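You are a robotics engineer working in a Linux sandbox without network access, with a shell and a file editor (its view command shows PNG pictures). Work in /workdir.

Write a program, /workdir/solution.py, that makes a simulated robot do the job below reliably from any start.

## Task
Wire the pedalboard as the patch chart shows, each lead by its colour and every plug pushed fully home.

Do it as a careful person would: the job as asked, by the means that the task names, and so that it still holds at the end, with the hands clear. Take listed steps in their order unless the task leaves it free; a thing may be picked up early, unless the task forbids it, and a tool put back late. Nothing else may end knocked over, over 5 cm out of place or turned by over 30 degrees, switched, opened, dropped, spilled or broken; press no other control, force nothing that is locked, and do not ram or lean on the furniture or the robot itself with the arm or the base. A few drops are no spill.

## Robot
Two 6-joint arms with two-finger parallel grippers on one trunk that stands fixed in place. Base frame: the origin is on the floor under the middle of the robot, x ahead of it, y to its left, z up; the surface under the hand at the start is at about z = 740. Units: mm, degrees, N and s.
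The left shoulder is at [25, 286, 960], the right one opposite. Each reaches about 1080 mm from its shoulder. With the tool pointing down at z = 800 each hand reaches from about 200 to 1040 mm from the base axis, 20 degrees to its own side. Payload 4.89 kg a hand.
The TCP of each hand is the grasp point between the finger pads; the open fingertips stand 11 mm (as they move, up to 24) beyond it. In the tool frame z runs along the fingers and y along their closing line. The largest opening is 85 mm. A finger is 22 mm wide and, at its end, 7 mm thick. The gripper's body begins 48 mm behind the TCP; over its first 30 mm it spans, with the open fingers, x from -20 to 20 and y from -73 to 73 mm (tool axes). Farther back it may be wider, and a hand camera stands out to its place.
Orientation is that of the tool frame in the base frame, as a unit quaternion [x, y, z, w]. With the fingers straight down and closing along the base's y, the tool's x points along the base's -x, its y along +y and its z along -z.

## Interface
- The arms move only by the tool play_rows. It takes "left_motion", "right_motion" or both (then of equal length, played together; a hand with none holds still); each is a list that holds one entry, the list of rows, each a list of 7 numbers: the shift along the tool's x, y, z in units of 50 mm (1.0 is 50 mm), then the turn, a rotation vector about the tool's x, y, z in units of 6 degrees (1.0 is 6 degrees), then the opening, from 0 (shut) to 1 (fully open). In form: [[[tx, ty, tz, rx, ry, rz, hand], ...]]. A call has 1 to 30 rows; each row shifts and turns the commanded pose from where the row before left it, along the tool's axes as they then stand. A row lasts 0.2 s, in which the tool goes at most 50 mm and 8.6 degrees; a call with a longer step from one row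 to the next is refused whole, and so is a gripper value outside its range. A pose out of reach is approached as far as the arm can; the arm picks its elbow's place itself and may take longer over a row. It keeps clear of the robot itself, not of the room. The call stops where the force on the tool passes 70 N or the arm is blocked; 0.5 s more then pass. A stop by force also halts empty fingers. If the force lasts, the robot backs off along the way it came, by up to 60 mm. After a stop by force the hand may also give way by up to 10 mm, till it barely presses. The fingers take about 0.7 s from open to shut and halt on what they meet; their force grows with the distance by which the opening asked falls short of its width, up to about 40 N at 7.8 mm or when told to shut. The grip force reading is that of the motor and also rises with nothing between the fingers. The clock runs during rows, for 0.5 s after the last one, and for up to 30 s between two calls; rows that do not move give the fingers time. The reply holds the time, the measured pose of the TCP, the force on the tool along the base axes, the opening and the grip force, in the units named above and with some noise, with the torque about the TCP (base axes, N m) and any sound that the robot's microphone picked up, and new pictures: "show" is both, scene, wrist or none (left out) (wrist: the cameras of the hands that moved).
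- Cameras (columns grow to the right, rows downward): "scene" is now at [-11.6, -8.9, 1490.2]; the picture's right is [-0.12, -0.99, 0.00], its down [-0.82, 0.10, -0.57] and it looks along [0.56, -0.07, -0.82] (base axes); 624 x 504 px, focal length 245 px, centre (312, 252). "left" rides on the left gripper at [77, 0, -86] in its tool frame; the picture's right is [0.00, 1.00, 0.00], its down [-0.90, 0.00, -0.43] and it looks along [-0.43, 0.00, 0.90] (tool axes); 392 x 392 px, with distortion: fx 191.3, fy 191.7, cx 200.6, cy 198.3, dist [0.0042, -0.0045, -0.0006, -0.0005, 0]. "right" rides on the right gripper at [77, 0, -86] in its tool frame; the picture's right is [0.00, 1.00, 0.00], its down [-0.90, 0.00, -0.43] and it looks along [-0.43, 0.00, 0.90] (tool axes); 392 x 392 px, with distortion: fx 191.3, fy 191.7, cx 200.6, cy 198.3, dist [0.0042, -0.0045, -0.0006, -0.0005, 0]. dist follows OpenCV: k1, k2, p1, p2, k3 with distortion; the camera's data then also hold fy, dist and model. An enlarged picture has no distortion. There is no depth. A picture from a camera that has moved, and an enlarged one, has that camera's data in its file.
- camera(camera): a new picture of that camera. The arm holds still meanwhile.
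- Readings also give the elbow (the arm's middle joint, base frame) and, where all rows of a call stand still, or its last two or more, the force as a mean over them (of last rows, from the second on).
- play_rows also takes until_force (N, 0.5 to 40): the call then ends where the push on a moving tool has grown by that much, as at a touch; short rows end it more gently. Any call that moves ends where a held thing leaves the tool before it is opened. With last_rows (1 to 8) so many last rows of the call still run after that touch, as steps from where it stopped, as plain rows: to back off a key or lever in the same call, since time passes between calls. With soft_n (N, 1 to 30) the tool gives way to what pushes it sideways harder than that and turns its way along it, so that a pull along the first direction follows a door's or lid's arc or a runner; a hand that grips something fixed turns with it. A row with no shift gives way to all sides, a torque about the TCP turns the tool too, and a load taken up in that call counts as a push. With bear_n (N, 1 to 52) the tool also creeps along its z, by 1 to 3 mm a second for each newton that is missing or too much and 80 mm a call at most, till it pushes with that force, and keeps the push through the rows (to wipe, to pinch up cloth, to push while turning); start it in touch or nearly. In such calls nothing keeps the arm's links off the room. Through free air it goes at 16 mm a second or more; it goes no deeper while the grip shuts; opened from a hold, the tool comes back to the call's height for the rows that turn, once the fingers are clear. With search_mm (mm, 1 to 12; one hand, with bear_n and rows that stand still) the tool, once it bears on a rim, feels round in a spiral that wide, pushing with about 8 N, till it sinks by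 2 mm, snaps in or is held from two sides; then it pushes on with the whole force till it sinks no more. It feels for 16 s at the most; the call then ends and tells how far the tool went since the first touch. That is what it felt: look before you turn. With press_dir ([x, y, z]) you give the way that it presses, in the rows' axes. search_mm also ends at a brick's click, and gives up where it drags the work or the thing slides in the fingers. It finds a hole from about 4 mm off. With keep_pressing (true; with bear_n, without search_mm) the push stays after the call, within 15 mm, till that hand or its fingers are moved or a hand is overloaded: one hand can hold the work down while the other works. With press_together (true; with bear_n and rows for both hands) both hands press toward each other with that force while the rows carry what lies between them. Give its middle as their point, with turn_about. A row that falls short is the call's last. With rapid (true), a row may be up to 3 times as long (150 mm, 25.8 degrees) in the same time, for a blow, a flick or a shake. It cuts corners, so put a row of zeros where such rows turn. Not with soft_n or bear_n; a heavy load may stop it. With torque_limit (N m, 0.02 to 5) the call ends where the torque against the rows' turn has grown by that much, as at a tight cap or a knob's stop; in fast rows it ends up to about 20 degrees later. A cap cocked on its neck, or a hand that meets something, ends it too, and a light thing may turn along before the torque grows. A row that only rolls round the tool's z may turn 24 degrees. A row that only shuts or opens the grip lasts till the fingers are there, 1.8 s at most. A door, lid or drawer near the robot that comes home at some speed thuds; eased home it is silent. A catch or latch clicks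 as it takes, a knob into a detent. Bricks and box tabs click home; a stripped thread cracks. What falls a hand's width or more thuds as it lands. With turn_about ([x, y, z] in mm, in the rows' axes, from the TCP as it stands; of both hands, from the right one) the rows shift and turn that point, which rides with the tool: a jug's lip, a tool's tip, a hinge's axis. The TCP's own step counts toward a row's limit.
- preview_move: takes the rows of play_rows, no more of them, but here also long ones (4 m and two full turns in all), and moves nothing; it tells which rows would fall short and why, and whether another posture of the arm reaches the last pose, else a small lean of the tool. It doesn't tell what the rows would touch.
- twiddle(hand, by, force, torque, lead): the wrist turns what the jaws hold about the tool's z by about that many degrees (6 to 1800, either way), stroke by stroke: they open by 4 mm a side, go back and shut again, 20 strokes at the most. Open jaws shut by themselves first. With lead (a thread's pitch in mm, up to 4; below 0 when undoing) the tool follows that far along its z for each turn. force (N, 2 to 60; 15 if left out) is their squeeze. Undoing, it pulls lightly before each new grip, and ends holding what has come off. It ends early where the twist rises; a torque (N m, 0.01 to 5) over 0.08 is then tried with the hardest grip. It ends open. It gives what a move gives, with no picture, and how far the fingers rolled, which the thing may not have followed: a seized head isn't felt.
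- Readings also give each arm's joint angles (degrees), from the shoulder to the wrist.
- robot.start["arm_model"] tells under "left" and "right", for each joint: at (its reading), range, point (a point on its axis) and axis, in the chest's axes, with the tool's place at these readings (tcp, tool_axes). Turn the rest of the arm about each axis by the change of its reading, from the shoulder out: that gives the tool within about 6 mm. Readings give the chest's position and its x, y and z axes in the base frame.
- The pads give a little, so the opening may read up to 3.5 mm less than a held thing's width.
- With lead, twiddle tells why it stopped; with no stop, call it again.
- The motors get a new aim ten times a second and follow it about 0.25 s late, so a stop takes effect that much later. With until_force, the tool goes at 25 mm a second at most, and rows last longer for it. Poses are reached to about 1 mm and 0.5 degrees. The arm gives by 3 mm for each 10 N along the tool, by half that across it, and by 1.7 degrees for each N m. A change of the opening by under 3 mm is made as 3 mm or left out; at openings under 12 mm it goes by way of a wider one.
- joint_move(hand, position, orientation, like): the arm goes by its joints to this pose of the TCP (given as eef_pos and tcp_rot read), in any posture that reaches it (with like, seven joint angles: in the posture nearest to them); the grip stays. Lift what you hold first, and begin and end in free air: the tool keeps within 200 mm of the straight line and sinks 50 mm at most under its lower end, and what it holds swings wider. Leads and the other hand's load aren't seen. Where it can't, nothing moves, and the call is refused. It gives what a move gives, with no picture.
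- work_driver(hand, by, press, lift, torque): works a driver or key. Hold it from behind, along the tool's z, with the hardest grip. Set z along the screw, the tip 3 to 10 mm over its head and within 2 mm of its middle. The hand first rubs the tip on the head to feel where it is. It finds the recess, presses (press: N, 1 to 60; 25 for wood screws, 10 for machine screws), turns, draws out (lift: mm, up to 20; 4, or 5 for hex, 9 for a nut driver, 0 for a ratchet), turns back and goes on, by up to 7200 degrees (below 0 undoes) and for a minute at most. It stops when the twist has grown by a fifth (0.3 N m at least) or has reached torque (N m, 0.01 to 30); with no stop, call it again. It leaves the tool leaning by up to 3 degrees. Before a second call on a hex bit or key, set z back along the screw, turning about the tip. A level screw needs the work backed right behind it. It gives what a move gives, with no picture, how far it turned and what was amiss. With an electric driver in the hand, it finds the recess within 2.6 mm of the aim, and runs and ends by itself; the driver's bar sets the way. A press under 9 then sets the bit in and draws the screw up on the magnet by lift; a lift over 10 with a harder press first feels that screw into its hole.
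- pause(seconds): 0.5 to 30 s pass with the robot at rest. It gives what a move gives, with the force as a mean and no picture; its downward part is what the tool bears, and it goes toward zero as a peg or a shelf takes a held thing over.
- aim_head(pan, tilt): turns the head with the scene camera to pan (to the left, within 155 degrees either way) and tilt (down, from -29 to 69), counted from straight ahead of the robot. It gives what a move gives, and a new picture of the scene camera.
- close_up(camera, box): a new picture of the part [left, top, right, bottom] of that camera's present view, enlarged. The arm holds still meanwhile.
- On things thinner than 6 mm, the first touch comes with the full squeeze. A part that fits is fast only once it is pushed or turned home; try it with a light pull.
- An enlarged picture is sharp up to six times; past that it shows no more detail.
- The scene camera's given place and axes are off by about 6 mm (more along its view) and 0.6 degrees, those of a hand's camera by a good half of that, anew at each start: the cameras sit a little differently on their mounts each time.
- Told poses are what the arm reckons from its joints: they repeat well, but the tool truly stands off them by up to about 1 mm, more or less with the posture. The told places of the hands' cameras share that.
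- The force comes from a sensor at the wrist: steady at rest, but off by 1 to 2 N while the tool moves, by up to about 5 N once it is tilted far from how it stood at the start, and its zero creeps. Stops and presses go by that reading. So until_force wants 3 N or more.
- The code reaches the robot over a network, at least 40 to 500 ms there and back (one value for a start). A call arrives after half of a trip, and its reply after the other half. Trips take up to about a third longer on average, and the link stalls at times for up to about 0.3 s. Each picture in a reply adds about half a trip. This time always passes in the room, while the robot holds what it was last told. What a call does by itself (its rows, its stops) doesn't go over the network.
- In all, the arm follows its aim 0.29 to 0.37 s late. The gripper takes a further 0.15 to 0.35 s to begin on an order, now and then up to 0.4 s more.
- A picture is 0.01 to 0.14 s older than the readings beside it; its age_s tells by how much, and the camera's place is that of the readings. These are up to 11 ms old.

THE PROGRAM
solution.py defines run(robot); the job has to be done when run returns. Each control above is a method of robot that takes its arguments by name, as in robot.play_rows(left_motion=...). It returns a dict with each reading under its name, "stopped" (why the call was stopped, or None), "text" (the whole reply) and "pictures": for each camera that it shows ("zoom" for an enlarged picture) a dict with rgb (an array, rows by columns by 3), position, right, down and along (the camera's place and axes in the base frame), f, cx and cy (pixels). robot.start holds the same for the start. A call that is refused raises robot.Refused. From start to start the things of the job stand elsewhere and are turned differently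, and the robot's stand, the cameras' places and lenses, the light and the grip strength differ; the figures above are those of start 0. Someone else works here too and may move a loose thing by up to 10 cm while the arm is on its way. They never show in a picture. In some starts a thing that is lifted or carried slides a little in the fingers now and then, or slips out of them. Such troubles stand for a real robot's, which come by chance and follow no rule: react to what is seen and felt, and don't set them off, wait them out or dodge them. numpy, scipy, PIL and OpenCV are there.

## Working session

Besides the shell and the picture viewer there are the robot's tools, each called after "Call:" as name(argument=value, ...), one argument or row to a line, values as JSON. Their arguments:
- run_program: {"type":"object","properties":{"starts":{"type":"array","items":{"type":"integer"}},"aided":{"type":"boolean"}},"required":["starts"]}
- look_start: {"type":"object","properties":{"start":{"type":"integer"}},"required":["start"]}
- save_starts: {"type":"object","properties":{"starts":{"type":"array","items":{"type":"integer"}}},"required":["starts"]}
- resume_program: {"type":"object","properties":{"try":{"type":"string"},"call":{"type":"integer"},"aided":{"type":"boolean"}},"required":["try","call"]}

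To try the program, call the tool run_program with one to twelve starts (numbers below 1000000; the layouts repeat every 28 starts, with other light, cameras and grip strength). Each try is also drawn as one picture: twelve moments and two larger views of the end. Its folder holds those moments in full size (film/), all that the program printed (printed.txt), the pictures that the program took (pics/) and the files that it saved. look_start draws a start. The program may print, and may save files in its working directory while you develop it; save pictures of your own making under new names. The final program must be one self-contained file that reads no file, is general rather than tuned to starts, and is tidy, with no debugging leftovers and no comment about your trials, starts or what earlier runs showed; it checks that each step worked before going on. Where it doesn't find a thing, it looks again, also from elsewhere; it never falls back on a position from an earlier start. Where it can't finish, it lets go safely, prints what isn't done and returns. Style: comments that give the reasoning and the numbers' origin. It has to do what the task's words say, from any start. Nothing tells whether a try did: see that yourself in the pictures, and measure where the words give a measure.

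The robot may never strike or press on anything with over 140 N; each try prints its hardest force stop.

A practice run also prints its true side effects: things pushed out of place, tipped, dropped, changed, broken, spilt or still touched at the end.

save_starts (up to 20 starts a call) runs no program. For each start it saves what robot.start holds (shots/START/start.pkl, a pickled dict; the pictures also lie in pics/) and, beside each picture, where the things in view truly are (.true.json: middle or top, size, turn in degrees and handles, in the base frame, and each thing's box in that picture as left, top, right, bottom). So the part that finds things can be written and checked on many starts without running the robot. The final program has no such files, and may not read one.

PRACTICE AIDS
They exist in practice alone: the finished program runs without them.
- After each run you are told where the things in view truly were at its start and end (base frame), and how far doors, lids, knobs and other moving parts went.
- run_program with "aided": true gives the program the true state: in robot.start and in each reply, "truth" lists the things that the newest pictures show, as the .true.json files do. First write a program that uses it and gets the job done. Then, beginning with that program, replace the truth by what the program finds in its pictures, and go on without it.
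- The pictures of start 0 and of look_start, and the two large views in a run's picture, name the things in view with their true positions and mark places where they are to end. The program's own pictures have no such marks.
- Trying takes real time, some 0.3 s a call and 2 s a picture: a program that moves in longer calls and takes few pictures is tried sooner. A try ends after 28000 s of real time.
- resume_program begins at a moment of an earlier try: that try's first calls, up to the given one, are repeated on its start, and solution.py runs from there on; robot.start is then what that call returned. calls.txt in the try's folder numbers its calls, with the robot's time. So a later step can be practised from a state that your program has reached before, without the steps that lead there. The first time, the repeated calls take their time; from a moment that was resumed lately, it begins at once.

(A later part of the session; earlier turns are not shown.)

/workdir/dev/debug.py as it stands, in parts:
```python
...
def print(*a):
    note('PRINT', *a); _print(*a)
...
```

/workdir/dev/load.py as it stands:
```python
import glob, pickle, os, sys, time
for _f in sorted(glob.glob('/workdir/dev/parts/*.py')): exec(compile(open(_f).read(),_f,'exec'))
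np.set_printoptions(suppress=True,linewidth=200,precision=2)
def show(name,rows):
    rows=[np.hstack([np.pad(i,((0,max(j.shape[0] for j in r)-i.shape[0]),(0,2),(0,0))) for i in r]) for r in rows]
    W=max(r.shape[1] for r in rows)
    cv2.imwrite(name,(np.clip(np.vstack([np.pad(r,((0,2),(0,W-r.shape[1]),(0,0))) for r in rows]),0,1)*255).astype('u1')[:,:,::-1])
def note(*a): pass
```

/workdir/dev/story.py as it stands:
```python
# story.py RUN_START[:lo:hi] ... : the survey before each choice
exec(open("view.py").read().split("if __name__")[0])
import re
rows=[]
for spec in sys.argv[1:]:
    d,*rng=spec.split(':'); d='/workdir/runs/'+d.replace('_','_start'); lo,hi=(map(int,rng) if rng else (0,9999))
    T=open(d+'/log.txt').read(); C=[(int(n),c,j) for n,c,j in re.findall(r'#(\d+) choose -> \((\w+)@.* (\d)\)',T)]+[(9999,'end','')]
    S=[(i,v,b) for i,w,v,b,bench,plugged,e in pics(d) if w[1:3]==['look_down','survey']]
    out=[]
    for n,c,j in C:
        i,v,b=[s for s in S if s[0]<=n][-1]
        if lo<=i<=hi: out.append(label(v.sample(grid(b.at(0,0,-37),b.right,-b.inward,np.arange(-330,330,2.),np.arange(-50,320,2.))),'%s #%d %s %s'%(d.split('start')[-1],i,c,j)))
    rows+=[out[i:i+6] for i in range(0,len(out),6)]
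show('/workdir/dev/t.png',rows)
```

```bash
cd /workdir/dev && grep -v '#[0-9]*     ' runs/031_start326/log.txt | cut -c1-210 | sed -n 1,140p; grep -n 'stopped' runs/031_start326/log.txt | grep -v 'grown' | cut -c1-220 | head -30; cat runs/031_start326/printed.txt | tail -5
```

```text
  30.4 #20 measure_board -> None
  34.1 #22 moved [0. 0.] 0.0 False
  55.0 #29 feel_bench -> None
  63.1 #34 moved [0. 0.] 0.0 False
  63.1 #34 find_plugs -> (red@[ -90. -115.]/3/1.21 red@[-138. -117.]/3/1.20 orange@[ -23. -136.]/11/1.11 blue@[-204. -113.]/-10/1.09 blue@[-251. -104.]/-10/1.06 orange@[  26. -130.]/14/1.03 yellow@[ 123. -104.]
  63.1 #34 choose -> (yellow@[ 123. -104.]/-17/1.02 8)
  66.1 #36 closer yellow@[ 123. -104.]/-17/1.02 yellow@[ 124. -101.]/-16/1.07 gone False
  66.1 #36 grasp Grasp(yellow@[ 124. -101.]/-16/1.07 lean 12 room 5.0 open 24.0 aside 0.0 entry None) covered False
  75.6 #41 in hand [-3.8  0.7  0.2]
  85.3 #44 in hand [ 0.1 -0.2  0.2]
  85.3 #44 dip -0.4
  85.3 #44 jack 8 seen 0.3 0.9
  90.8 #46 push 13.0 True snapped False depth 13.3 force 2.6
  95.2 #48 push 33.5 True snapped True depth 28.9 force 18.7
 113.9 #54 moved [0. 0.] 0.0 False
 113.9 #54 find_plugs -> (red@[-138. -117.]/3/1.21 red@[ -90. -115.]/3/1.20 orange@[ -18. -141.]/39/1.12 blue@[-204. -113.]/-9/1.10 blue@[-251. -104.]/-9/1.06 orange@[  36. -119.]/51/1.05 white@[286. -70.]/24/0
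 113.9 #54 choose -> (yellow@[ 55. -58.]/9/0.91 7)
 121.3 #56 closer yellow@[ 55. -58.]/9/0.91 yellow@[ 56. -57.]/9/1.05 gone False
 121.3 #56 grasp Grasp(yellow@[ 56. -57.]/9/1.05 lean 8 room 5.0 open 24.0 aside 0.0 entry None) covered False
 133.2 #61 in hand [-2.1  0.9  0.1]
 140.6 #65 PRINT INJECTED drop at [ 56.3 -62.5  24.4] gap 0.0
 140.6 #65 PRINT Setback: the fingers stand 0.0 mm apart, so they have no plug.
 153.6 #69 moved [0. 0.] 0.0 False
 153.6 #69 find_plugs -> (red@[-138. -117.]/3/1.22 red@[ -90. -115.]/3/1.22 orange@[ -17. -141.]/40/1.13 blue@[-204. -113.]/-10/1.08 blue@[-251. -104.]/-9/1.06 orange@[  37. -109.]/52/1.06 white@[286. -70.]/24/
 153.6 #69 choose -> (yellow@[ 39. -55.]/25/0.88 7)
 160.9 #71 closer yellow@[ 39. -55.]/25/0.88 yellow@[ 37. -55.]/28/1.09 gone False
 160.9 #71 grasp Grasp(yellow@[ 37. -55.]/28/1.09 lean 8 room 5.0 open 24.0 aside 0.0 entry None) covered False
 172.8 #76 in hand [-2.   0.9 -0.1]
 183.0 #79 in hand [-0.1 -0.5  0.1]
 183.0 #79 dip -0.2
 183.0 #79 jack 7 seen 0.3 0.6
 188.4 #81 push 13.0 True snapped False depth 10.5 force 6.4
 193.2 #83 push 33.5 True snapped True depth 28.8 force 15.8
 210.9 #89 moved [ 0.2 -0. ] -0.0 False
 210.9 #89 find_plugs -> (red@[ -90. -115.]/3/1.21 red@[-138. -117.]/4/1.21 blue@[-204. -113.]/-9/1.12 orange@[ -14. -143.]/50/1.08 blue@[-251. -104.]/-9/1.06 orange@[ 29. -96.]/56/1.05 white@[287. -70.]/24/0.9
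 210.9 #89 choose -> (orange@[ -14. -143.]/50/1.08 1)
 217.8 #91 closer orange@[ -14. -143.]/50/1.08 orange@[ -15. -143.]/50/1.17 gone False
 217.8 #91 grasp Grasp(orange@[ -15. -143.]/50/1.17 lean 0 room 5.0 open 24.0 aside 0.0 entry [4. 0. 0.]) covered False
 231.7 #97 in hand [-1.9  1.4  0.1]
 245.8 #100 in hand [-0.7 -1.  -0. ]
 245.8 #100 dip 0.1
 245.8 #100 jack 1 seen -0.1 0.1
 251.2 #102 push 13.0 True snapped False depth 13.7 force 3.0
 255.5 #104 push 33.5 True snapped True depth 29.0 force 19.1
 274.7 #110 moved [-0.   0.5] 0.0 False
 274.7 #110 find_plugs -> (red@[-138. -117.]/3/1.22 blue@[-204. -113.]/-9/1.10 blue@[-251. -104.]/-9/1.09 red@[ -90. -115.]/3/1.06 white@[286. -70.]/23/0.99 white@[244. -87.]/17/0.97 orange@[ 27. -23.]/26/0.88)
 274.7 #110 choose -> (orange@[ 27. -23.]/26/0.88 3)
 282.3 #112 closer orange@[ 27. -23.]/26/0.88 orange@[ 24. -21.]/27/1.10 gone False
 282.3 #112 grasp None covered True
 286.5 #114 closer orange@[ 24. -21.]/27/1.10 orange@[ 26. -23.]/29/1.08 gone False
 286.5 #114 drag orange@[ 26. -23.]/29/1.08 39.0 Grasp(orange@[ 43. -58.]/24/1.00 lean 0 room 5.0 open 16.0 aside 0.0 entry [  9. -10.   0.]) to orange@[  8. -90.]/0/1.00
 327.8 #128 moved [0. 0.] 0.0 False
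 327.8 #128 find_plugs -> (red@[ -90. -115.]/2/1.20 red@[-138. -119.]/4/1.14 blue@[-204. -113.]/-9/1.11 blue@[-251. -105.]/-10/1.05 white@[244. -87.]/17/0.98 white@[287. -70.]/23/0.96 orange@[ 56. -89.]/-16/0.9
 327.8 #128 choose -> (orange@[ 56. -89.]/-16/0.92 3)
 334.8 #130 closer orange@[ 56. -89.]/-16/0.92 orange@[ 56. -89.]/-19/1.12 gone False
 334.8 #130 grasp Grasp(orange@[ 56. -89.]/-19/1.12 lean 0 room 5.0 open 24.0 aside 0.0 entry [ 3. -5.  0.]) covered False
 348.4 #136 in hand [ 2.2  0.4 -3.3]
 362.8 #140 PRINT INJECTED drop at [-75.1 -70.5  62.2] gap 0.0
 362.8 #140 PRINT Setback: the fingers stand 0.0 mm apart, so they have no plug.
 374.7 #144 moved [-0.2 -0.2] 0.1 False
 374.7 #144 find_plugs -> (red@[-138. -117.]/3/1.22 blue@[-205. -113.]/-9/1.09 blue@[-251. -104.]/-9/1.08 white@[244. -87.]/17/0.99 red@[ -90. -115.]/4/0.98 white@[286. -71.]/24/0.96 orange@[ 69. -54.]/-56/0.88
 374.7 #144 choose -> (orange@[ 69. -54.]/-56/0.88 3)
 382.1 #146 closer orange@[ 69. -54.]/-56/0.88 orange@[ 70. -54.]/-54/1.09 gone False
 382.1 #146 grasp Grasp(orange@[ 70. -54.]/-54/1.09 lean 2 room 5.0 open 24.0 aside 0.0 entry [  4. -11.   0.]) covered False
 395.8 #152 in hand [ 1.4 -0.2 -3.5]
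 408.6 #155 in hand [ 0.2  0.9 -3.5]
 408.6 #155 dip 11.0
 410.3 #157 in hand [-0.   0.1  0.8]
 410.3 #157 dip -1.2
 410.3 #157 jack 3 seen 0.0 0.3
 415.7 #159 push 13.0 True snapped False depth 12.6 force 6.5
 420.4 #161 push 33.5 True snapped True depth 30.4 force 18.4
 437.3 #167 moved [0.2 0.3] -0.1 False
 437.3 #167 find_plugs -> (red@[-138. -118.]/3/1.24 blue@[-204. -113.]/-10/1.10 blue@[-251. -105.]/-9/1.08 red@[ -90. -115.]/3/1.03 white@[244. -87.]/17/0.96 white@[286. -70.]/23/0.95)
 437.3 #167 choose -> (red@[ -90. -115.]/3/1.03 6)
 444.9 #169 closer red@[ -90. -115.]/3/1.03 red@[ -91. -115.]/3/1.07 gone False
 444.9 #169 grasp Grasp(red@[ -91. -115.]/3/1.07 lean 5 room 5.0 open 24.0 aside 0.0 entry [-25.  -1.   0.]) covered True
 460.0 #174 PRINT Setback: the fingers stand 6.8 mm apart, so they have no plug.
 478.6 #181 moved [-0.   0.3] -0.1 False
 478.6 #181 find_plugs -> (red@[-141. -111.]/4/1.23 blue@[-204. -114.]/-9/1.13 blue@[-251. -105.]/-9/1.06 white@[287. -70.]/23/0.97 white@[244. -87.]/17/0.97 red@[-92. -89.]/3/0.94)
 478.6 #181 choose -> (red@[-92. -89.]/3/0.94 6)
 486.3 #183 closer red@[-92. -89.]/3/0.94 red@[-92. -88.]/2/1.04 gone False
 486.3 #183 grasp Grasp(red@[-92. -88.]/2/1.04 lean 5 room 5.0 open 24.0 aside 0.0 entry [14. -5.  0.]) covered False
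 500.5 #189 in hand [-3.6  0.4 -0.1]
 510.5 #190 snag
 510.5 #190 give way -5.4 2.3
 524.5 #194 in hand [-0.1  0.7 -0. ]
 524.5 #194 dip 0.0
 524.5 #194 jack 6 seen -0.4 -0.3
 529.8 #196 push 13.0 True snapped False depth 13.1 force 2.1
 534.3 #198 push 33.5 True snapped True depth 29.2 force 17.2
 551.0 #204 moved [ 0.  -0.7] 0.1 False
 551.0 #204 find_plugs -> (blue@[-204. -113.]/-9/1.12 blue@[-251. -104.]/-9/1.08 red@[-193.  -52.]/58/1.05 white@[244. -87.]/17/0.97 white@[286. -70.]/23/0.96)
 551.0 #204 choose -> (red@[-193.  -52.]/58/1.05 2)
 558.8 #206 closer red@[-193.  -52.]/58/1.05 red@[-193.  -52.]/56/1.13 gone False
 558.8 #206 grasp None covered False
 560.4 #208 closer red@[-193.  -52.]/56/1.13 red@[-193.  -52.]/56/1.12 gone False
 560.4 #208 drag red@[-193.  -52.]/56/1.12 39.0 Grasp(red@[-161.  -74.]/56/1.00 lean 0 room 5.0 open 16.0 aside 0.0 entry [-25. -17.   0.]) to red@[-128. -160.]/0/1.00
 607.0 #222 moved [-0.5  0.3] 0.1 False
 607.0 #222 find_plugs -> (red@[-174. -159.]/50/1.18 blue@[-205. -113.]/-11/1.08 blue@[-251. -104.]/-8/1.07 white@[242. -88.]/23/0.95 white@[290. -69.]/16/0.93)
 607.0 #222 choose -> (red@[-174. -159.]/50/1.18 2)
 617.3 #224 closer red@[-174. -159.]/50/1.18 red@[-175. -160.]/49/1.23 gone False
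 617.3 #224 grasp Grasp(red@[-175. -160.]/49/1.23 lean 0 room 5.0 open 24.0 aside 0.0 entry [-8. -1.  0.]) covered True
 630.8 #230 in hand [-1.9  1.3  0. ]
 645.7 #236 PRINT INJECTED drop at [-122.1 -100.7   62.2] gap 0.0
 645.7 #236 PRINT Setback: the fingers stand 0.0 mm apart, so they have no plug.
 658.4 #240 moved [ 0.5 -0.2] -0.1 False
 658.4 #240 find_plugs -> (blue@[-205. -113.]/-11/1.10 blue@[-251. -104.]/-9/1.07 red@[-143.  -84.]/14/1.06 white@[244. -86.]/17/0.96 white@[287. -70.]/22/0.96)
 658.4 #240 choose -> (red@[-143.  -84.]/14/1.06 2)
 667.4 #242 closer red@[-143.  -84.]/14/1.06 red@[-136.  -83.]/6/1.08 gone False
 667.4 #242 grasp Grasp(red@[-136.  -83.]/6/1.08 lean 0 room 5.0 open 24.0 aside 0.0 entry [-14.  11.   0.]) covered True
 681.4 #247 PRINT Setback: the fingers stand 0.0 mm apart, so they have no plug.
 699.5 #253 moved [-0.   0.5] 0.0 False
 699.5 #253 find_plugs -> (red@[-100.  -90.]/-24/1.12 blue@[-205. -113.]/-11/1.11 blue@[-251. -105.]/-9/1.09 white@[287. -70.]/23/0.97 white@[242. -88.]/24/0.96)
 699.5 #253 choose -> (red@[-100.  -90.]/-24/1.12 2)
 707.3 #255 closer red@[-100.  -90.]/-24/1.12 red@[-93. -89.]/-31/1.12 gone False
 707.3 #255 grasp Grasp(red@[-93. -89.]/-31/1.12 lean 0 room 5.0 open 24.0 aside 0.0 entry [-13. -22.   0.]) covered True
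 721.9 #260 PRINT Setback: stopped beside the plug.
 738.7 #266 moved [0. 0.] 0.0 False
 738.7 #266 find_plugs -> (blue@[-251. -105.]/-9/1.08 red@[-126.  -80.]/-9/1.08 blue@[-205. -113.]/-12/1.07 white@[244. -87.]/17/0.97 white@[286. -70.]/23/0.95)
 738.7 #266 choose -> (blue@[-205. -113.]/-12/1.07 4)
 749.9 #268 closer blue@[-205. -113.]/-12/1.07 blue@[-205. -112.]/-12/1.20 gone False
 749.9 #268 grasp Grasp(blue@[-205. -112.]/-12/1.20 lean 2 room 5.0 open 24.0 aside 0.0 entry None) covered False
 761.6 #273 in hand [-1.1  0.7  0.1]
 776.6 #276 in hand [-0.  -0.3  0.1]
 776.6 #276 dip -0.2
 776.6 #276 jack 4 seen -0.3 -0.1
 782.0 #278 push 13.0 True snapped False depth 12.8 force 3.3
 786.5 #280 push 33.5 True snapped True depth 29.0 force 21.8
 803.4 #286 moved [0. 0.] 0.0 False
 803.4 #286 find_plugs -> (blue@[-230.  -99.]/62/1.07 red@[-126.  -80.]/-9/1.04 white@[242. -88.]/23/0.97 white@[286. -70.]/24/0.96)
 803.4 #286 choose -> (blue@[-230.  -99.]/62/1.07 9)
 814.0 #288 closer blue@[-230.  -99.]/62/1.07 blue@[-231.  -99.]/61/1.10 gone False
 814.0 #288 grasp Grasp(blue@[-231.  -99.]/61/1.10 lean 15 room 5.0 open 24.0 aside 0.0 entry None) covered False
 825.7 #293 in hand [-3.5  1.1  0.4]
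 850.2 #296 in hand [ 0.3 -0.5 -0.8]
 850.2 #296 dip 1.6
 850.2 #296 jack 9 seen -0.1 0.3
 855.6 #298 push 13.0 True snapped False depth 12.7 force 3.1
 860.0 #300 push 33.5 True snapped True depth 30.0 force 13.4
15:  45.5 #25     _dropping:1661<go:139<feel_bench:1083 [ 189.2 -223.9  -19.4] F [-0.1 -0.3  1.5] gap 13.6 stopped in row 17 (right hand): the force on the tool changed by as mu
209: 460.0 #174     _dropping:1661<grip:158<take:1251 [ -90.2 -118.8  -14.7] F [-1.6 -0.1  2.3] gap 6.8 heard: thud, thud stopped in row 1 (right hand): the force on the tool passed its limit 
229: 510.5 #190     _dropping:1661<go:139<carry:1308 [ 29.5 -73.7  61.1] F [-6.   2.2 -1.9] gap 13.6 stopped in row 8 (right hand): the force on the tool changed by as muc
319: 720.1 #259     _dropping:1661<go:139<take:1247 [-93.1 -90.3 -11.9] F [ 1.  -0.1  1.8] gap 24.0 stopped in row 9 (right hand): the force on the tool changed by as muc
320: 721.9 #260     _dropping:1661<go:139<feel:911 [-93.9 -90.3 -12.3] F [ 0.7 -0.8  1.8] gap 24.0 stopped in row 4 (right hand): the force on the tool changed by as muc
321: 721.9 #260 PRINT Setback: stopped beside the plug.
402: 926.0 #320 PRINT Setback: stopped before the jack.
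432: 977.8 #342     _dropping:1661<go:139<shift:153 [ 19.8 -36.7  16. ] F [ 0.5 -2.3 -0.7] gap 13.6 stopped in row 6 (right hand): the force on the tool changed by as muc
434: 980.1 #343     _dropping:1661<go:139<shift:153 [ 20.3 -33.4  15.8] F [-0.  -0.6  0.4] gap 13.6 stopped in row 8 (right hand): the force on the tool changed by as muc
Setback: it is no longer where it was.
Setback: it is no longer where it was.
Setback: it is no longer where it was.
Setback: no loose plug is to be seen.
Not done: too many setbacks. Plugs left out: white.
```

```bash
cd /workdir/dev && python story.py 031_326:0:900 && python -c "
from PIL import Image; print(Image.open('t.png').size)"
```

```text
(1992, 1309)
```

```bash
cd /workdir/dev && sed -n 200,216p runs/031_start326/log.txt | cut -c1-260; python - <<'E'
import pickle
L=pickle.load(open('runs/031_start326/log.pkl','rb'))
for i in range(171,176): print(i+1, L[i]['name'], L[i]['where'][:3], '\n', L[i]['reply']['text'][:700] if 'text' in L[i]['reply'] else '')
E
grep -v '#[0-9]*     ' runs/031_start326/log.txt | cut -c1-210 | sed -n 141,215p
```

```text
 437.3 #167 find_plugs -> (red@[-138. -118.]/3/1.24 blue@[-204. -113.]/-10/1.10 blue@[-251. -105.]/-9/1.08 red@[ -90. -115.]/3/1.03 white@[244. -87.]/17/0.96 white@[286. -70.]/23/0.95)
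 437.3 #167 choose -> (red@[ -90. -115.]/3/1.03 6)
 444.9 #168     _dropping:1661<go:139<travel:919 [ -88.9 -131.8  132.7] F [-0.1  0.4 -0.2] gap 24.4
 444.9 #169 closer red@[ -90. -115.]/3/1.03 red@[ -91. -115.]/3/1.07 gone False
 444.9 #169 grasp Grasp(red@[ -91. -115.]/3/1.07 lean 5 room 5.0 open 24.0 aside 0.0 entry [-25.  -1.   0.]) covered True
 449.1 #170     _dropping:1661<go:139<travel:919 [-107.3 -145.5   67.4] F [-0.6  0.1  0. ] gap 0.0
 453.7 #171     _dropping:1661<go:139<feel:911 [ -90.4 -120.7   -1. ] F [-1.1  0.5 -0.1] gap 0.0
 455.2 #172     _dropping:1661<grip:158<take:1245 [ -90.4 -120.7   -1. ] F [-1.1  0.4 -0.2] gap 24.0
 457.8 #173     _dropping:1661<go:139<take:1247 [ -90.4 -118.8  -15.6] F [-0.6  0.1  3.9] gap 24.0
 460.0 #174     _dropping:1661<grip:158<take:1251 [ -90.2 -118.8  -14.7] F [-1.6 -0.1  2.3] gap 6.8 heard: thud, thud stopped in row 1 (right hand): the force on the tool passed its limit 
 460.0 #174 PRINT Setback: the fingers stand 6.8 mm apart, so they have no plug.
 461.5 #175     _dropping:1661<grip:158<let_go:1534 [ -90.2 -118.6  -14.6] F [-0.8  0.2  1. ] gap 16.8
 463.0 #176     _dropping:1661<go:139<shift:153 [ -90.  -120.6    3.2] F [-0.1  0.1 -0.3] gap 16.8
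 464.9 #177     _dropping:1661<grip:158<rise:971 [ -90.  -120.7    3. ] F [-0.1  0.4  0. ] gap 60.4
 469.7 #178     _dropping:1661<go:139<shift:153 [ -88.9 -128.8  101.8] F [-0.4  0.6 -0.3] gap 60.4
 470.7 #179     _dropping:1661<grip:158<rise:971 [ -88.9 -128.8  101.6] F [-0.6  0.4 -0.1] gap 60.4
 478.6 #180     _dropping:1661<go:139<travel:919 [   0.7 -101.1  251. ] F [-0.6 -0.1  0. ] gap 24.4
172 play_rows ['_dropping:1661', 'grip:158', 'take:1245'] 
 t: 455.2
left_eef_pos: [330.1, 429.1, 1080.2]
left_tcp_rot: [0.0, 1.0, 0.0, 0.001]
left_wrist_force: [0.0, -0.9, -1.0]
left_mean force: [-0.06, -0.83, -1.09]
left_moment: [0.17, 0.0, 0.0]
left_finger_gap: 85.2
left_grasp_force: 0.1
left_joint angles: [-31.8, -37.2, 0.0, 123.7, 86.6, 89.9, -31.7]
left_elbow: [-155.0, 278.9, 1298.0]
right_eef_pos: [658.6, 88.5, 782.5]
right_tcp_rot: [-0.405, 0.913, 0.018, 0.041]
right_wrist_force: [-0.5, 1.0, -0.2]
right_mean force: [-0.43, 0.5, -0.1]
right_moment: [-0.14, -0.05, -0.01]
right_finger_gap: 24.0
right_grasp_force: 0.0
right_joint angles: [30.1, 50.2, 0.0, 73.5, 128.5, 88.5, -17.7]
right_elbow: [339.1, -250.0, 1231.8]
right joints allow a turn abo
173 play_rows ['_dropping:1661', 'go:139', 'take:1247'] 
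 t: 457.8
left_eef_pos: [330.0, 429.1, 1080.3]
left_tcp_rot: [0.0, 1.0, 0.0, 0.001]
left_wrist_force: [0.2, -0.9, -1.1]
left_moment: [0.17, 0.01, 0.0]
left_finger_gap: 85.2
left_grasp_force: 0.1
left_joint angles: [-31.7, -37.2, 0.0, 123.7, 86.6, 89.9, -31.7]
left_elbow: [-155.0, 278.9, 1298.0]
right_eef_pos: [660.0, 89.9, 767.9]
right_tcp_rot: [-0.405, 0.913, 0.017, 0.041]
right_wrist_force: [-0.3, 0.5, 3.9]
right_moment: [-0.05, -0.02, 0.03]
right_finger_gap: 24.0
right_grasp_force: 0.4
right_joint angles: [30.1, 51.5, 0.0, 73.4, 129.8, 88.5, -17.7]
right_elbow: [344.0, -246.9, 1223.9]
right joints allow a turn about the tool's z of: [190.0, -150.0]
chest position: [-0.1, -0.1, 960.0]
chest
174 play_rows ['_dropping:1661', 'grip:158', 'take:1251'] 
 t: 460.0
left_eef_pos: [330.1, 429.1, 1080.3]
left_tcp_rot: [0.0, 1.0, 0.0, 0.001]
left_wrist_force: [-0.6, 0.1, -1.5]
left_mean force: [0.04, -0.83, -1.1]
left_moment: [0.02, -0.09, 0.0]
left_finger_gap: 85.2
left_grasp_force: 0.1
left_joint angles: [-31.8, -37.3, 0.0, 123.7, 86.5, 89.9, -31.7]
left_elbow: [-155.0, 278.9, 1298.0]
right_eef_pos: [660.2, 89.7, 768.8]
right_tcp_rot: [-0.407, 0.912, 0.018, 0.039]
right_wrist_force: [-1.2, 1.1, 2.3]
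right_mean force: [-2.31, -0.32, 8.52]
right_moment: [-0.16, -0.01, 0.0]
right_finger_gap: 6.8
right_grasp_force: 32.4
right_joint angles: [30.1, 51.5, 0.0, 73.1, 129.3, 88.4, -18.0]
right_elbow: [344.1, -247.0, 1225.0]
right joints allow a turn abou
175 play_rows ['_dropping:1661', 'grip:158', 'let_go:1534'] 
 t: 461.5
left_eef_pos: [330.1, 429.1, 1080.2]
left_tcp_rot: [0.0, 1.0, 0.0, 0.001]
left_wrist_force: [-0.2, 0.3, -1.1]
left_mean force: [-0.2, 0.22, -1.16]
left_moment: [-0.01, -0.03, 0.02]
left_finger_gap: 85.2
left_grasp_force: 0.0
left_joint angles: [-31.8, -37.2, 0.0, 123.7, 86.6, 89.9, -31.7]
left_elbow: [-155.0, 278.9, 1298.0]
right_eef_pos: [660.3, 89.8, 768.9]
right_tcp_rot: [-0.407, 0.912, 0.018, 0.04]
right_wrist_force: [-0.4, 0.7, 1.0]
right_mean force: [-0.57, 0.69, 1.62]
right_moment: [-0.01, -0.02, 0.0]
right_finger_gap: 16.8
right_grasp_force: 0.2
right_joint angles: [30.1, 51.5, 0.0, 73.1, 129.4, 88.4, -18.0]
right_elbow: [344.1, -247.0, 1225.0]
right joints allow a turn abou
176 play_rows ['_dropping:1661', 'go:139', 'shift:153'] 
 t: 463.0
left_eef_pos: [330.1, 429.1, 1080.2]
left_tcp_rot: [0.0, 1.0, 0.0, 0.001]
left_wrist_force: [-0.1, 0.4, -1.1]
left_moment: [-0.02, -0.03, 0.02]
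left_finger_gap: 85.2
left_grasp_force: 0.0
left_joint angles: [-31.8, -37.2, 0.0, 123.7, 86.6, 89.9, -31.7]
left_elbow: [-155.0, 278.9, 1298.0]
right_eef_pos: [659.0, 88.3, 786.7]
right_tcp_rot: [-0.407, 0.912, 0.018, 0.04]
right_wrist_force: [0.0, 0.2, -0.3]
right_moment: [-0.01, 0.0, -0.01]
right_finger_gap: 16.8
right_grasp_force: 0.1
right_joint angles: [30.0, 49.9, 0.0, 73.3, 127.9, 88.4, -18.0]
right_elbow: [338.1, -251.1, 1234.1]
right joints allow a turn about the tool's z of: [190.0, -150.0]
chest position: [0.0, -0.1, 960.0]
chest
 879.8 #306 moved [-0.2  0.3] 0.1 False
 879.8 #306 find_plugs -> (red@[-126.  -80.]/-9/1.05 white@[244. -88.]/17/0.98 white@[286. -71.]/23/0.97)
 879.8 #306 choose -> (white@[244. -88.]/17/0.98 5)
 892.1 #308 closer white@[244. -88.]/17/0.98 white@[242. -86.]/21/1.21 gone False
 892.1 #308 grasp Grasp(white@[242. -86.]/21/1.21 lean 2 room 5.0 open 24.0 aside 0.0 entry None) covered False
 904.0 #313 in hand [-2.6  0.6  0.1]
 920.1 #316 in hand [0.3 0.1 0.6]
 920.1 #316 dip -1.4
 920.1 #316 jack 5 seen 0.0 -0.0
 926.0 #320 PRINT INJECTED drop at [ 19.5 -46.2  19.8] gap 0.0
 926.0 #320 PRINT Setback: stopped before the jack.
 939.2 #324 moved [0.  0.3] 0.1 False
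 939.2 #324 find_plugs -> (white@[231. -89.]/-51/1.16 red@[-126.  -80.]/-9/1.09 white@[ 16. -40.]/26/1.04)
 939.2 #324 choose -> (white@[ 16. -40.]/26/1.04 5)
 945.9 #326 closer white@[ 16. -40.]/26/1.04 white@[ 14. -41.]/22/1.06 gone False
 945.9 #326 grasp Grasp(white@[ 14. -41.]/22/1.06 lean 5 room 5.0 open 24.0 aside 0.0 entry None) covered False
 957.4 #331 in hand [7.9 1.  5. ]
 966.0 #334 in hand [-0.3 -0.8  5.5]
 966.0 #334 dip -10.6
 967.6 #336 in hand [-1.1  0.5 -2. ]
 967.6 #336 dip 8.0
 969.3 #338 in hand [-0.3  0.1 -1. ]
 969.3 #338 dip 2.8
 969.3 #338 jack 5 seen -0.0 -0.4
 974.7 #340 push 13.0 True snapped False depth 13.7 force 0.6
 977.8 #342 push 33.5 False snapped False depth 13.8 force 2.3
 980.1 #343 push 38.0 False snapped False depth 17.2 force 0.6
 994.7 #348 moved [0.3 2.3] 0.1 False
1003.1 #350 press 5 None
1003.1 #350 PRINT Setback: a plug has come out of its jack.
1014.3 #354 moved [ 0. -0.] 0.0 False
1014.3 #354 find_plugs -> (white@[ 187. -108.]/-56/1.18 red@[-126.  -82.]/-8/1.09 white@[ 23. -30.]/5/1.02)
1014.3 #354 choose -> (white@[ 187. -108.]/-56/1.18 0)
1024.5 #356 closer white@[ 187. -108.]/-56/1.18 white@[ 187. -108.]/-55/1.17 gone False
1024.5 #356 grasp Grasp(white@[ 187. -108.]/-55/1.17 lean 0 room 5.0 open 24.0 aside 0.0 entry None) covered False
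1036.3 #361 in hand [-1.8  0.3 -0.1]
1059.3 #364 in hand [-0.3  0.7 -0.1]
1059.3 #364 dip 0.3
1059.3 #364 jack 0 seen 0.1 -0.6
1064.5 #366 push 13.0 True snapped False depth 12.9 force 3.1
1069.1 #368 push 33.5 True snapped True depth 30.3 force 14.7
1089.0 #374 moved [-0.   0.8] -0.1 False
1089.0 #374 find_plugs -> (red@[-127.  -82.]/-7/1.09 white@[ 55. -56.]/-54/0.79)
1089.0 #374 choose -> (white@[ 55. -56.]/-54/0.79 5)
1095.9 #376 closer white@[ 55. -56.]/-54/0.79 white@[ 59. -57.]/-54/1.02 gone False
1095.9 #376 grasp Grasp(white@[ 59. -57.]/-54/1.02 lean 2 room 5.0 open 24.0 aside 0.0 entry [-4. 11.  0.]) covered True
1109.6 #381 PRINT Setback: the fingers stand 0.0 mm apart, so they have no plug.
1125.4 #386 moved [0. 0.] -0.0 False
1152.0 #390 find_plugs -> (white@[ 68. -66.]/-68/0.93 red@[-117.  -81.]/-20/0.92)
1152.0 #390 choose -> (white@[ 68. -66.]/-68/0.93 5)
1159.8 #392 closer white@[ 68. -66.]/-68/0.93 None gone False
1159.8 #392 grasp Grasp(white@[ 68. -66.]/-68/0.93 lean 5 room 5.0 open 24.0 aside 0.0 entry [-5. 19.  0.]) covered True
1174.2 #397 PRINT Setback: the fingers stand 0.0 mm apart, so they have no plug.
1189.8 #402 moved [-0.3 -0.2] -0.1 False
1226.3 #408 find_plugs -> (red@[-189.  -79.]/40/1.18)
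1226.3 #408 choose -> (red@[-189.  -79.]/40/1.18 2)
1237.6 #410 closer red@[-189.  -79.]/40/1.18 red@[-190.  -78.]/40/1.20 gone False
1237.6 #410 grasp Grasp(red@[-190.  -78.]/40/1.20 lean 0 room 5.0 open 24.0 aside 0.0 entry [-16.  -5.   0.]) covered True
1251.4 #416 in hand [-1.4  1.2 -0. ]
1263.7 #421 in hand [-0.2 -0.7 -0.1]
1263.7 #421 dip 0.3
1263.7 #421 jack 2 seen 0.3 0.1
1269.4 #423 push 13.0 True snapped False depth 12.2 force 3.3
1274.0 #425 push 33.5 True snapped True depth 28.4 force 15.8
1291.6 #431 moved [ 0.2 -0. ] -0.0 False
1328.0 #437 find_plugs -> (white@[-170.  -13.]/104/0.64)
1328.0 #437 choose -> (white@[-170.  -13.]/104/0.64 5)
1339.1 #439 closer white@[-170.  -13.]/104/0.64 None gone False
1339.1 #439 PRINT Setback: it is no longer where it was.
1346.8 #441 moved [ 0. -0.] 0.0 False
1383.2 #447 find_plugs -> (white@[-171.  -14.]/104/0.61)
1383.2 #447 choose -> (white@[-171.  -14.]/104/0.61 5)
1394.3 #449 closer white@[-171.  -14.]/104/0.61 None gone False
1394.3 #449 PRINT Setback: it is no longer where it was.
1402.0 #451 moved [0.  0.3] 0.1 False
```

View /workdir/dev/t.png

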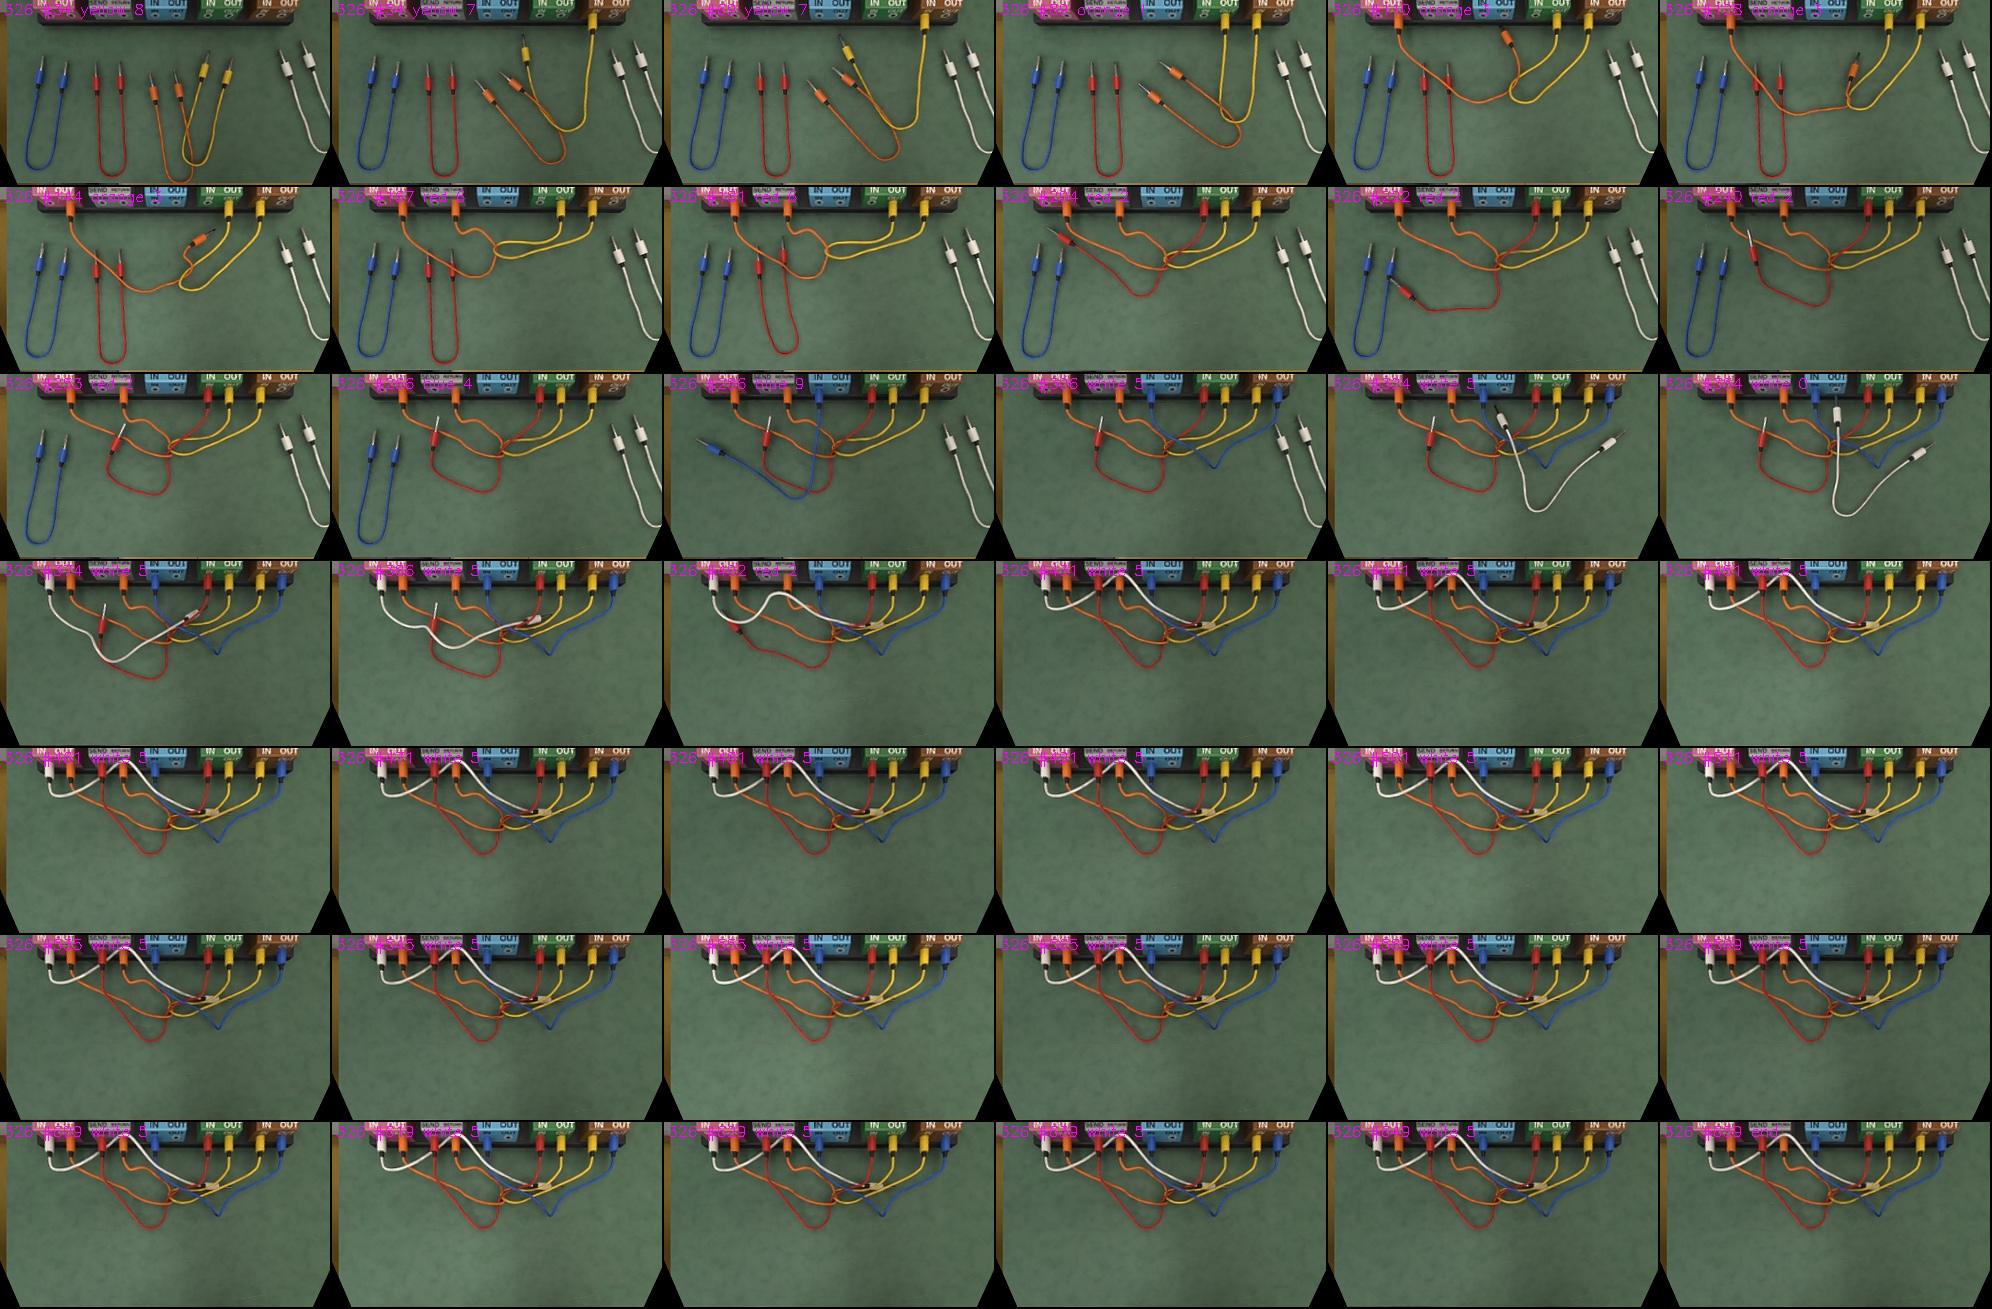

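```bash
cd /workdir/dev && python view.py all 031_326:167:170 031_326:181:184 031_326:374:377 031_326:386:393 031_326:402:408 && grep -v '#[0-9]*     ' runs/031_start314/log.txt | cut -c1-190 | grep -v 'in hand\|dip\|push\|moved\|jack . seen' | sed -n 1,110p
```

```text
  32.3 #20 measure_board -> None
  57.9 #29 feel_bench -> None
  65.9 #34 find_plugs -> (red@[ -71. -108.]/0/1.21 red@[-117. -118.]/-2/1.19 white@[ 189. -100.]/5/1.13 blue@[-151. -102.]/15/1.12 blue@[-199.  -97.]/13/1.11 white@[236. -95.]/6/1.11 orange@
  65.9 #34 choose -> (yellow@[ 133. -107.]/-11/1.08 8)
  69.4 #36 closer yellow@[ 133. -107.]/-11/1.08 yellow@[ 133. -106.]/-10/1.19 gone False
  69.4 #36 grasp Grasp(yellow@[ 133. -106.]/-10/1.19 lean 0 room 5.0 open 24.0 aside 0.0 entry None) covered False
  91.5 #45 PRINT INJECTED drop at [152.  -87.9  61.5] gap 0.0
  91.5 #45 PRINT Setback: the fingers stand 0.0 mm apart, so they have no plug.
  98.5 #49 find_plugs -> (red@[ -70. -108.]/0/1.24 red@[-116. -118.]/-2/1.20 white@[ 189. -101.]/6/1.14 blue@[-151. -102.]/15/1.13 white@[236. -95.]/6/1.11 blue@[-198.  -98.]/13/1.10 orange@
  98.5 #49 choose -> (yellow@[144. -79.]/-2/0.90 8)
 102.0 #51 closer yellow@[144. -79.]/-2/0.90 yellow@[145. -78.]/-2/1.17 gone False
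 102.0 #51 grasp Grasp(yellow@[145. -78.]/-2/1.17 lean 0 room 5.0 open 24.0 aside 0.0 entry None) covered False
 153.2 #69 find_plugs -> (red@[-117. -118.]/-3/1.19 red@[ -70. -108.]/0/1.19 white@[236. -95.]/6/1.12 blue@[-151. -102.]/15/1.12 blue@[-199.  -98.]/13/1.11 orange@[  -8. -129.]/43/1.06 orang
 153.2 #69 choose -> (yellow@[ 67. -61.]/16/0.93 7)
 161.5 #71 closer yellow@[ 67. -61.]/16/0.93 yellow@[ 68. -60.]/14/1.16 gone False
 161.5 #71 grasp Grasp(yellow@[ 68. -60.]/14/1.16 lean 0 room 5.0 open 24.0 aside 0.0 entry None) covered False
 242.8 #93 find_plugs -> (red@[-117. -118.]/-2/1.21 red@[ -71. -108.]/0/1.21 blue@[-199.  -98.]/11/1.21 white@[ 188. -100.]/7/1.20 white@[236. -94.]/6/1.19 blue@[-151. -103.]/14/1.15 orange@
 242.8 #93 choose -> (orange@[  -7. -129.]/48/1.07 1)
 254.7 #95 closer orange@[  -7. -129.]/48/1.07 orange@[  -8. -128.]/48/1.19 gone False
 254.7 #95 grasp Grasp(orange@[  -8. -128.]/48/1.19 lean 0 room 5.0 open 24.0 aside 0.0 entry None) covered False
 324.7 #115 find_plugs -> (blue@[-199.  -98.]/11/1.22 red@[ -70. -108.]/-1/1.21 blue@[-151. -103.]/14/1.16 white@[ 189. -100.]/5/1.15 white@[237. -95.]/6/1.10 orange@[ 121. -141.]/-83/1.01 r
 324.7 #115 choose -> (orange@[ 121. -141.]/-83/1.01 3)
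 339.8 #117 closer orange@[ 121. -141.]/-83/1.01 orange@[ 120. -140.]/-82/1.18 gone False
 339.8 #117 grasp Grasp(orange@[ 120. -140.]/-82/1.18 lean 0 room 5.0 open 24.0 aside 0.0 entry [14. 10.  0.]) covered True
 403.5 #139 find_plugs -> (red@[ -71. -108.]/0/1.17 red@[-116. -119.]/-2/1.16 white@[236. -95.]/6/1.14 blue@[-151. -102.]/15/1.11 white@[ 190. -100.]/4/1.09 blue@[-199.  -97.]/12/1.09)
 403.5 #139 choose -> (red@[ -71. -108.]/0/1.17 6)
 411.1 #141 closer red@[ -71. -108.]/0/1.17 red@[ -72. -106.]/-1/1.24 gone False
 411.1 #141 grasp Grasp(red@[ -72. -106.]/-1/1.24 lean 0 room 5.0 open 24.0 aside 0.0 entry [ 3. -3.  0.]) covered True
 472.9 #162 find_plugs -> (white@[237. -95.]/6/1.13 red@[-138. -106.]/49/1.10 white@[ 190. -100.]/4/1.09 blue@[-188. -132.]/46/1.05 blue@[-162. -109.]/55/0.93)
 472.9 #162 choose -> (red@[-138. -106.]/49/1.10 2)
 482.3 #164 closer red@[-138. -106.]/49/1.10 red@[-138. -105.]/48/1.17 gone False
 482.3 #164 grasp Grasp(red@[-138. -105.]/48/1.17 lean 0 room -1.5 open 17.5 aside 3.2 entry [-5. -7.  0.]) covered True
 497.1 #169 PRINT Setback: stopped beside the plug.
 516.1 #175 find_plugs -> (white@[236. -95.]/6/1.12 white@[ 190. -100.]/4/1.08 red@[-137. -103.]/53/1.06 blue@[-162. -109.]/62/0.94 blue@[-187. -135.]/54/0.94)
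 516.1 #175 choose -> (red@[-137. -103.]/53/1.06 2)
 525.4 #177 closer red@[-137. -103.]/53/1.06 red@[-137. -103.]/52/1.16 gone False
 525.4 #177 grasp Grasp(red@[-137. -103.]/52/1.16 lean 0 room -1.0 open 18.0 aside 3.0 entry [20.  3.  0.]) covered True
 530.6 #179 closer red@[-137. -103.]/52/1.16 red@[-137. -102.]/53/1.10 gone False
 530.6 #179 closer blue@[-164. -108.]/62/0.82 blue@[-164. -108.]/62/0.82 gone False
 530.6 #179 drag blue@[-164. -108.]/62/0.82 -30.0 Grasp(blue@[-191.  -94.]/62/1.00 lean 0 room 5.0 open 16.0 aside 0.0 entry [0. 0. 0.]) to blue@[-240.  -90.]/0/1.00
 583.8 #193 find_plugs -> (white@[237. -95.]/6/1.12 white@[ 190. -100.]/4/1.10 blue@[-246. -138.]/66/1.01 blue@[-233.  -85.]/41/0.99 red@[-193.  -88.]/66/0.87)
 583.8 #193 choose -> (red@[-193.  -88.]/66/0.87 2)
 594.9 #195 closer red@[-193.  -88.]/66/0.87 red@[-192.  -87.]/65/1.12 gone False
 594.9 #195 grasp Grasp(red@[-192.  -87.]/65/1.12 lean 0 room 5.0 open 24.0 aside 0.0 entry [-10.   3.   0.]) covered False
 651.6 #214 find_plugs -> (white@[236. -95.]/6/1.13 white@[ 189. -100.]/4/1.09 blue@[-220.  -88.]/53/1.04 blue@[-244. -141.]/75/1.00)
 651.6 #214 choose -> (white@[ 189. -100.]/4/1.09 5)
 662.7 #216 closer white@[ 189. -100.]/4/1.09 white@[ 187. -100.]/6/1.21 gone False
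 662.7 #216 grasp Grasp(white@[ 187. -100.]/6/1.21 lean 0 room 5.0 open 24.0 aside 0.0 entry [0. 0. 0.]) covered False
 721.0 #235 find_plugs -> (white@[230. -93.]/-60/1.15 blue@[-244. -141.]/75/1.02 blue@[-220.  -89.]/55/1.01)
 721.0 #235 choose -> (white@[230. -93.]/-60/1.15 0)
 733.2 #237 closer white@[230. -93.]/-60/1.15 white@[227. -93.]/-58/1.17 gone False
 733.2 #237 grasp Grasp(white@[227. -93.]/-58/1.17 lean 0 room 5.0 open 24.0 aside 0.0 entry None) covered False
 804.1 #255 find_plugs -> (blue@[-245. -140.]/75/1.02 blue@[-221.  -88.]/54/1.00)
 804.1 #255 choose -> (blue@[-221.  -88.]/54/1.00 4)
 816.0 #257 closer blue@[-221.  -88.]/54/1.00 blue@[-220.  -88.]/52/1.20 gone False
 816.0 #257 grasp Grasp(blue@[-220.  -88.]/52/1.20 lean 0 room 5.0 open 24.0 aside 0.0 entry [-11.  -8.   0.]) covered False
 845.9 #267 PRINT INJECTED drop at [-104.7  -76.5   60.8] gap 0.0
 845.9 #267 PRINT Setback: the fingers stand 0.0 mm apart, so they have no plug.
 859.0 #271 find_plugs -> (blue@[-241. -140.]/79/1.05 blue@[-167.  -36.]/8/0.79)
 859.0 #271 choose -> (blue@[-241. -140.]/79/1.05 4)
 871.7 #273 closer blue@[-241. -140.]/79/1.05 blue@[-240. -139.]/78/1.19 gone False
 871.7 #273 grasp Grasp(blue@[-240. -139.]/78/1.19 lean 0 room 5.0 open 24.0 aside 0.0 entry [11.  8.  0.]) covered False
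 932.7 #292 find_plugs -> (blue@[-161.  -41.]/16/0.81)
 932.7 #292 choose -> (blue@[-161.  -41.]/16/0.81 9)
 942.2 #294 closer blue@[-161.  -41.]/16/0.81 blue@[-162.  -28.]/27/0.77 gone False
 942.2 #294 grasp Grasp(blue@[-161.  -41.]/16/0.81 lean 25 room 5.0 open 24.0 aside 0.0 entry [ 19. -16.   0.]) covered True
 958.3 #299 PRINT Setback: the fingers stand 0.0 mm apart, so they have no plug.
1017.8 #310 find_plugs -> (blue@[-174.  -51.]/58/0.64)
1017.8 #310 choose -> (blue@[-174.  -51.]/58/0.64 9)
1027.5 #312 closer blue@[-174.  -51.]/58/0.64 blue@[-187.  -42.]/40/0.88 gone False
1032.4 #314 closer blue@[-187.  -42.]/40/0.88 None gone False
1032.4 #314 grasp None covered True
1034.3 #316 closer blue@[-187.  -42.]/40/0.88 None gone False
1034.3 #316 PRINT Setback: neither the plug nor its cable can be reached.
1083.5 #324 find_plugs -> (blue@[-181.  -47.]/45/0.62)
1083.5 #324 choose -> (blue@[-181.  -47.]/45/0.62 9)
1092.8 #326 closer blue@[-181.  -47.]/45/0.62 None gone False
1092.8 #326 PRINT Setback: it is no longer where it was.
1141.7 #334 find_plugs -> (blue@[-174.  -51.]/58/0.66)
1141.7 #334 choose -> (blue@[-174.  -51.]/58/0.66 9)
1151.3 #336 closer blue@[-174.  -51.]/58/0.66 blue@[-187.  -42.]/39/0.87 gone False
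1156.0 #338 closer blue@[-187.  -42.]/39/0.87 blue@[-177.  -47.]/60/0.60 gone False
1156.0 #338 grasp None covered True
1158.0 #340 closer blue@[-187.  -42.]/39/0.87 None gone False
1158.0 #340 PRINT Setback: neither the plug nor its cable can be reached.
1207.4 #348 find_plugs -> (blue@[-183.  -46.]/46/0.63)
1207.4 #348 choose -> (blue@[-183.  -46.]/46/0.63 9)
1216.8 #350 closer blue@[-183.  -46.]/46/0.63 None gone False
1216.8 #350 PRINT Setback: it is no longer where it was.
1265.8 #358 find_plugs -> (blue@[-173.  -52.]/57/0.65)
1265.8 #358 choose -> (blue@[-173.  -52.]/57/0.65 9)
1275.9 #360 closer blue@[-173.  -52.]/57/0.65 blue@[-186.  -44.]/42/0.85 gone False
1280.6 #362 closer blue@[-186.  -44.]/42/0.85 None gone False
1280.6 #362 grasp None covered True
1282.7 #364 closer blue@[-186.  -44.]/42/0.85 None gone False
1282.7 #364 PRINT Setback: neither the plug nor its cable can be reached.
1332.0 #372 find_plugs -> (blue@[-182.  -46.]/46/0.66)
1332.0 #372 choose -> (blue@[-182.  -46.]/46/0.66 9)
1341.4 #374 closer blue@[-182.  -46.]/46/0.66 None gone False
1341.4 #374 PRINT Setback: it is no longer where it was.
1390.3 #382 find_plugs -> (blue@[-174.  -52.]/58/0.63)
1390.3 #382 choose -> (blue@[-174.  -52.]/58/0.63 9)
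1399.9 #384 closer blue@[-174.  -52.]/58/0.63 blue@[-188.  -42.]/40/0.88 gone False
1404.6 #386 closer blue@[-188.  -42.]/40/0.88 None gone False
1404.6 #386 grasp None covered True
1406.5 #388 closer blue@[-188.  -42.]/40/0.88 blue@[-177.  -47.]/62/0.62 gone False
1406.5 #388 PRINT Setback: neither the plug nor its cable can be reached.
1455.8 #396 find_plugs -> (blue@[-174.  -51.]/57/0.63)
1455.8 #396 choose -> (blue@[-174.  -51.]/57/0.63 9)
1465.4 #398 closer blue@[-174.  -51.]/57/0.63 blue@[-187.  -42.]/40/0.86 gone False
```

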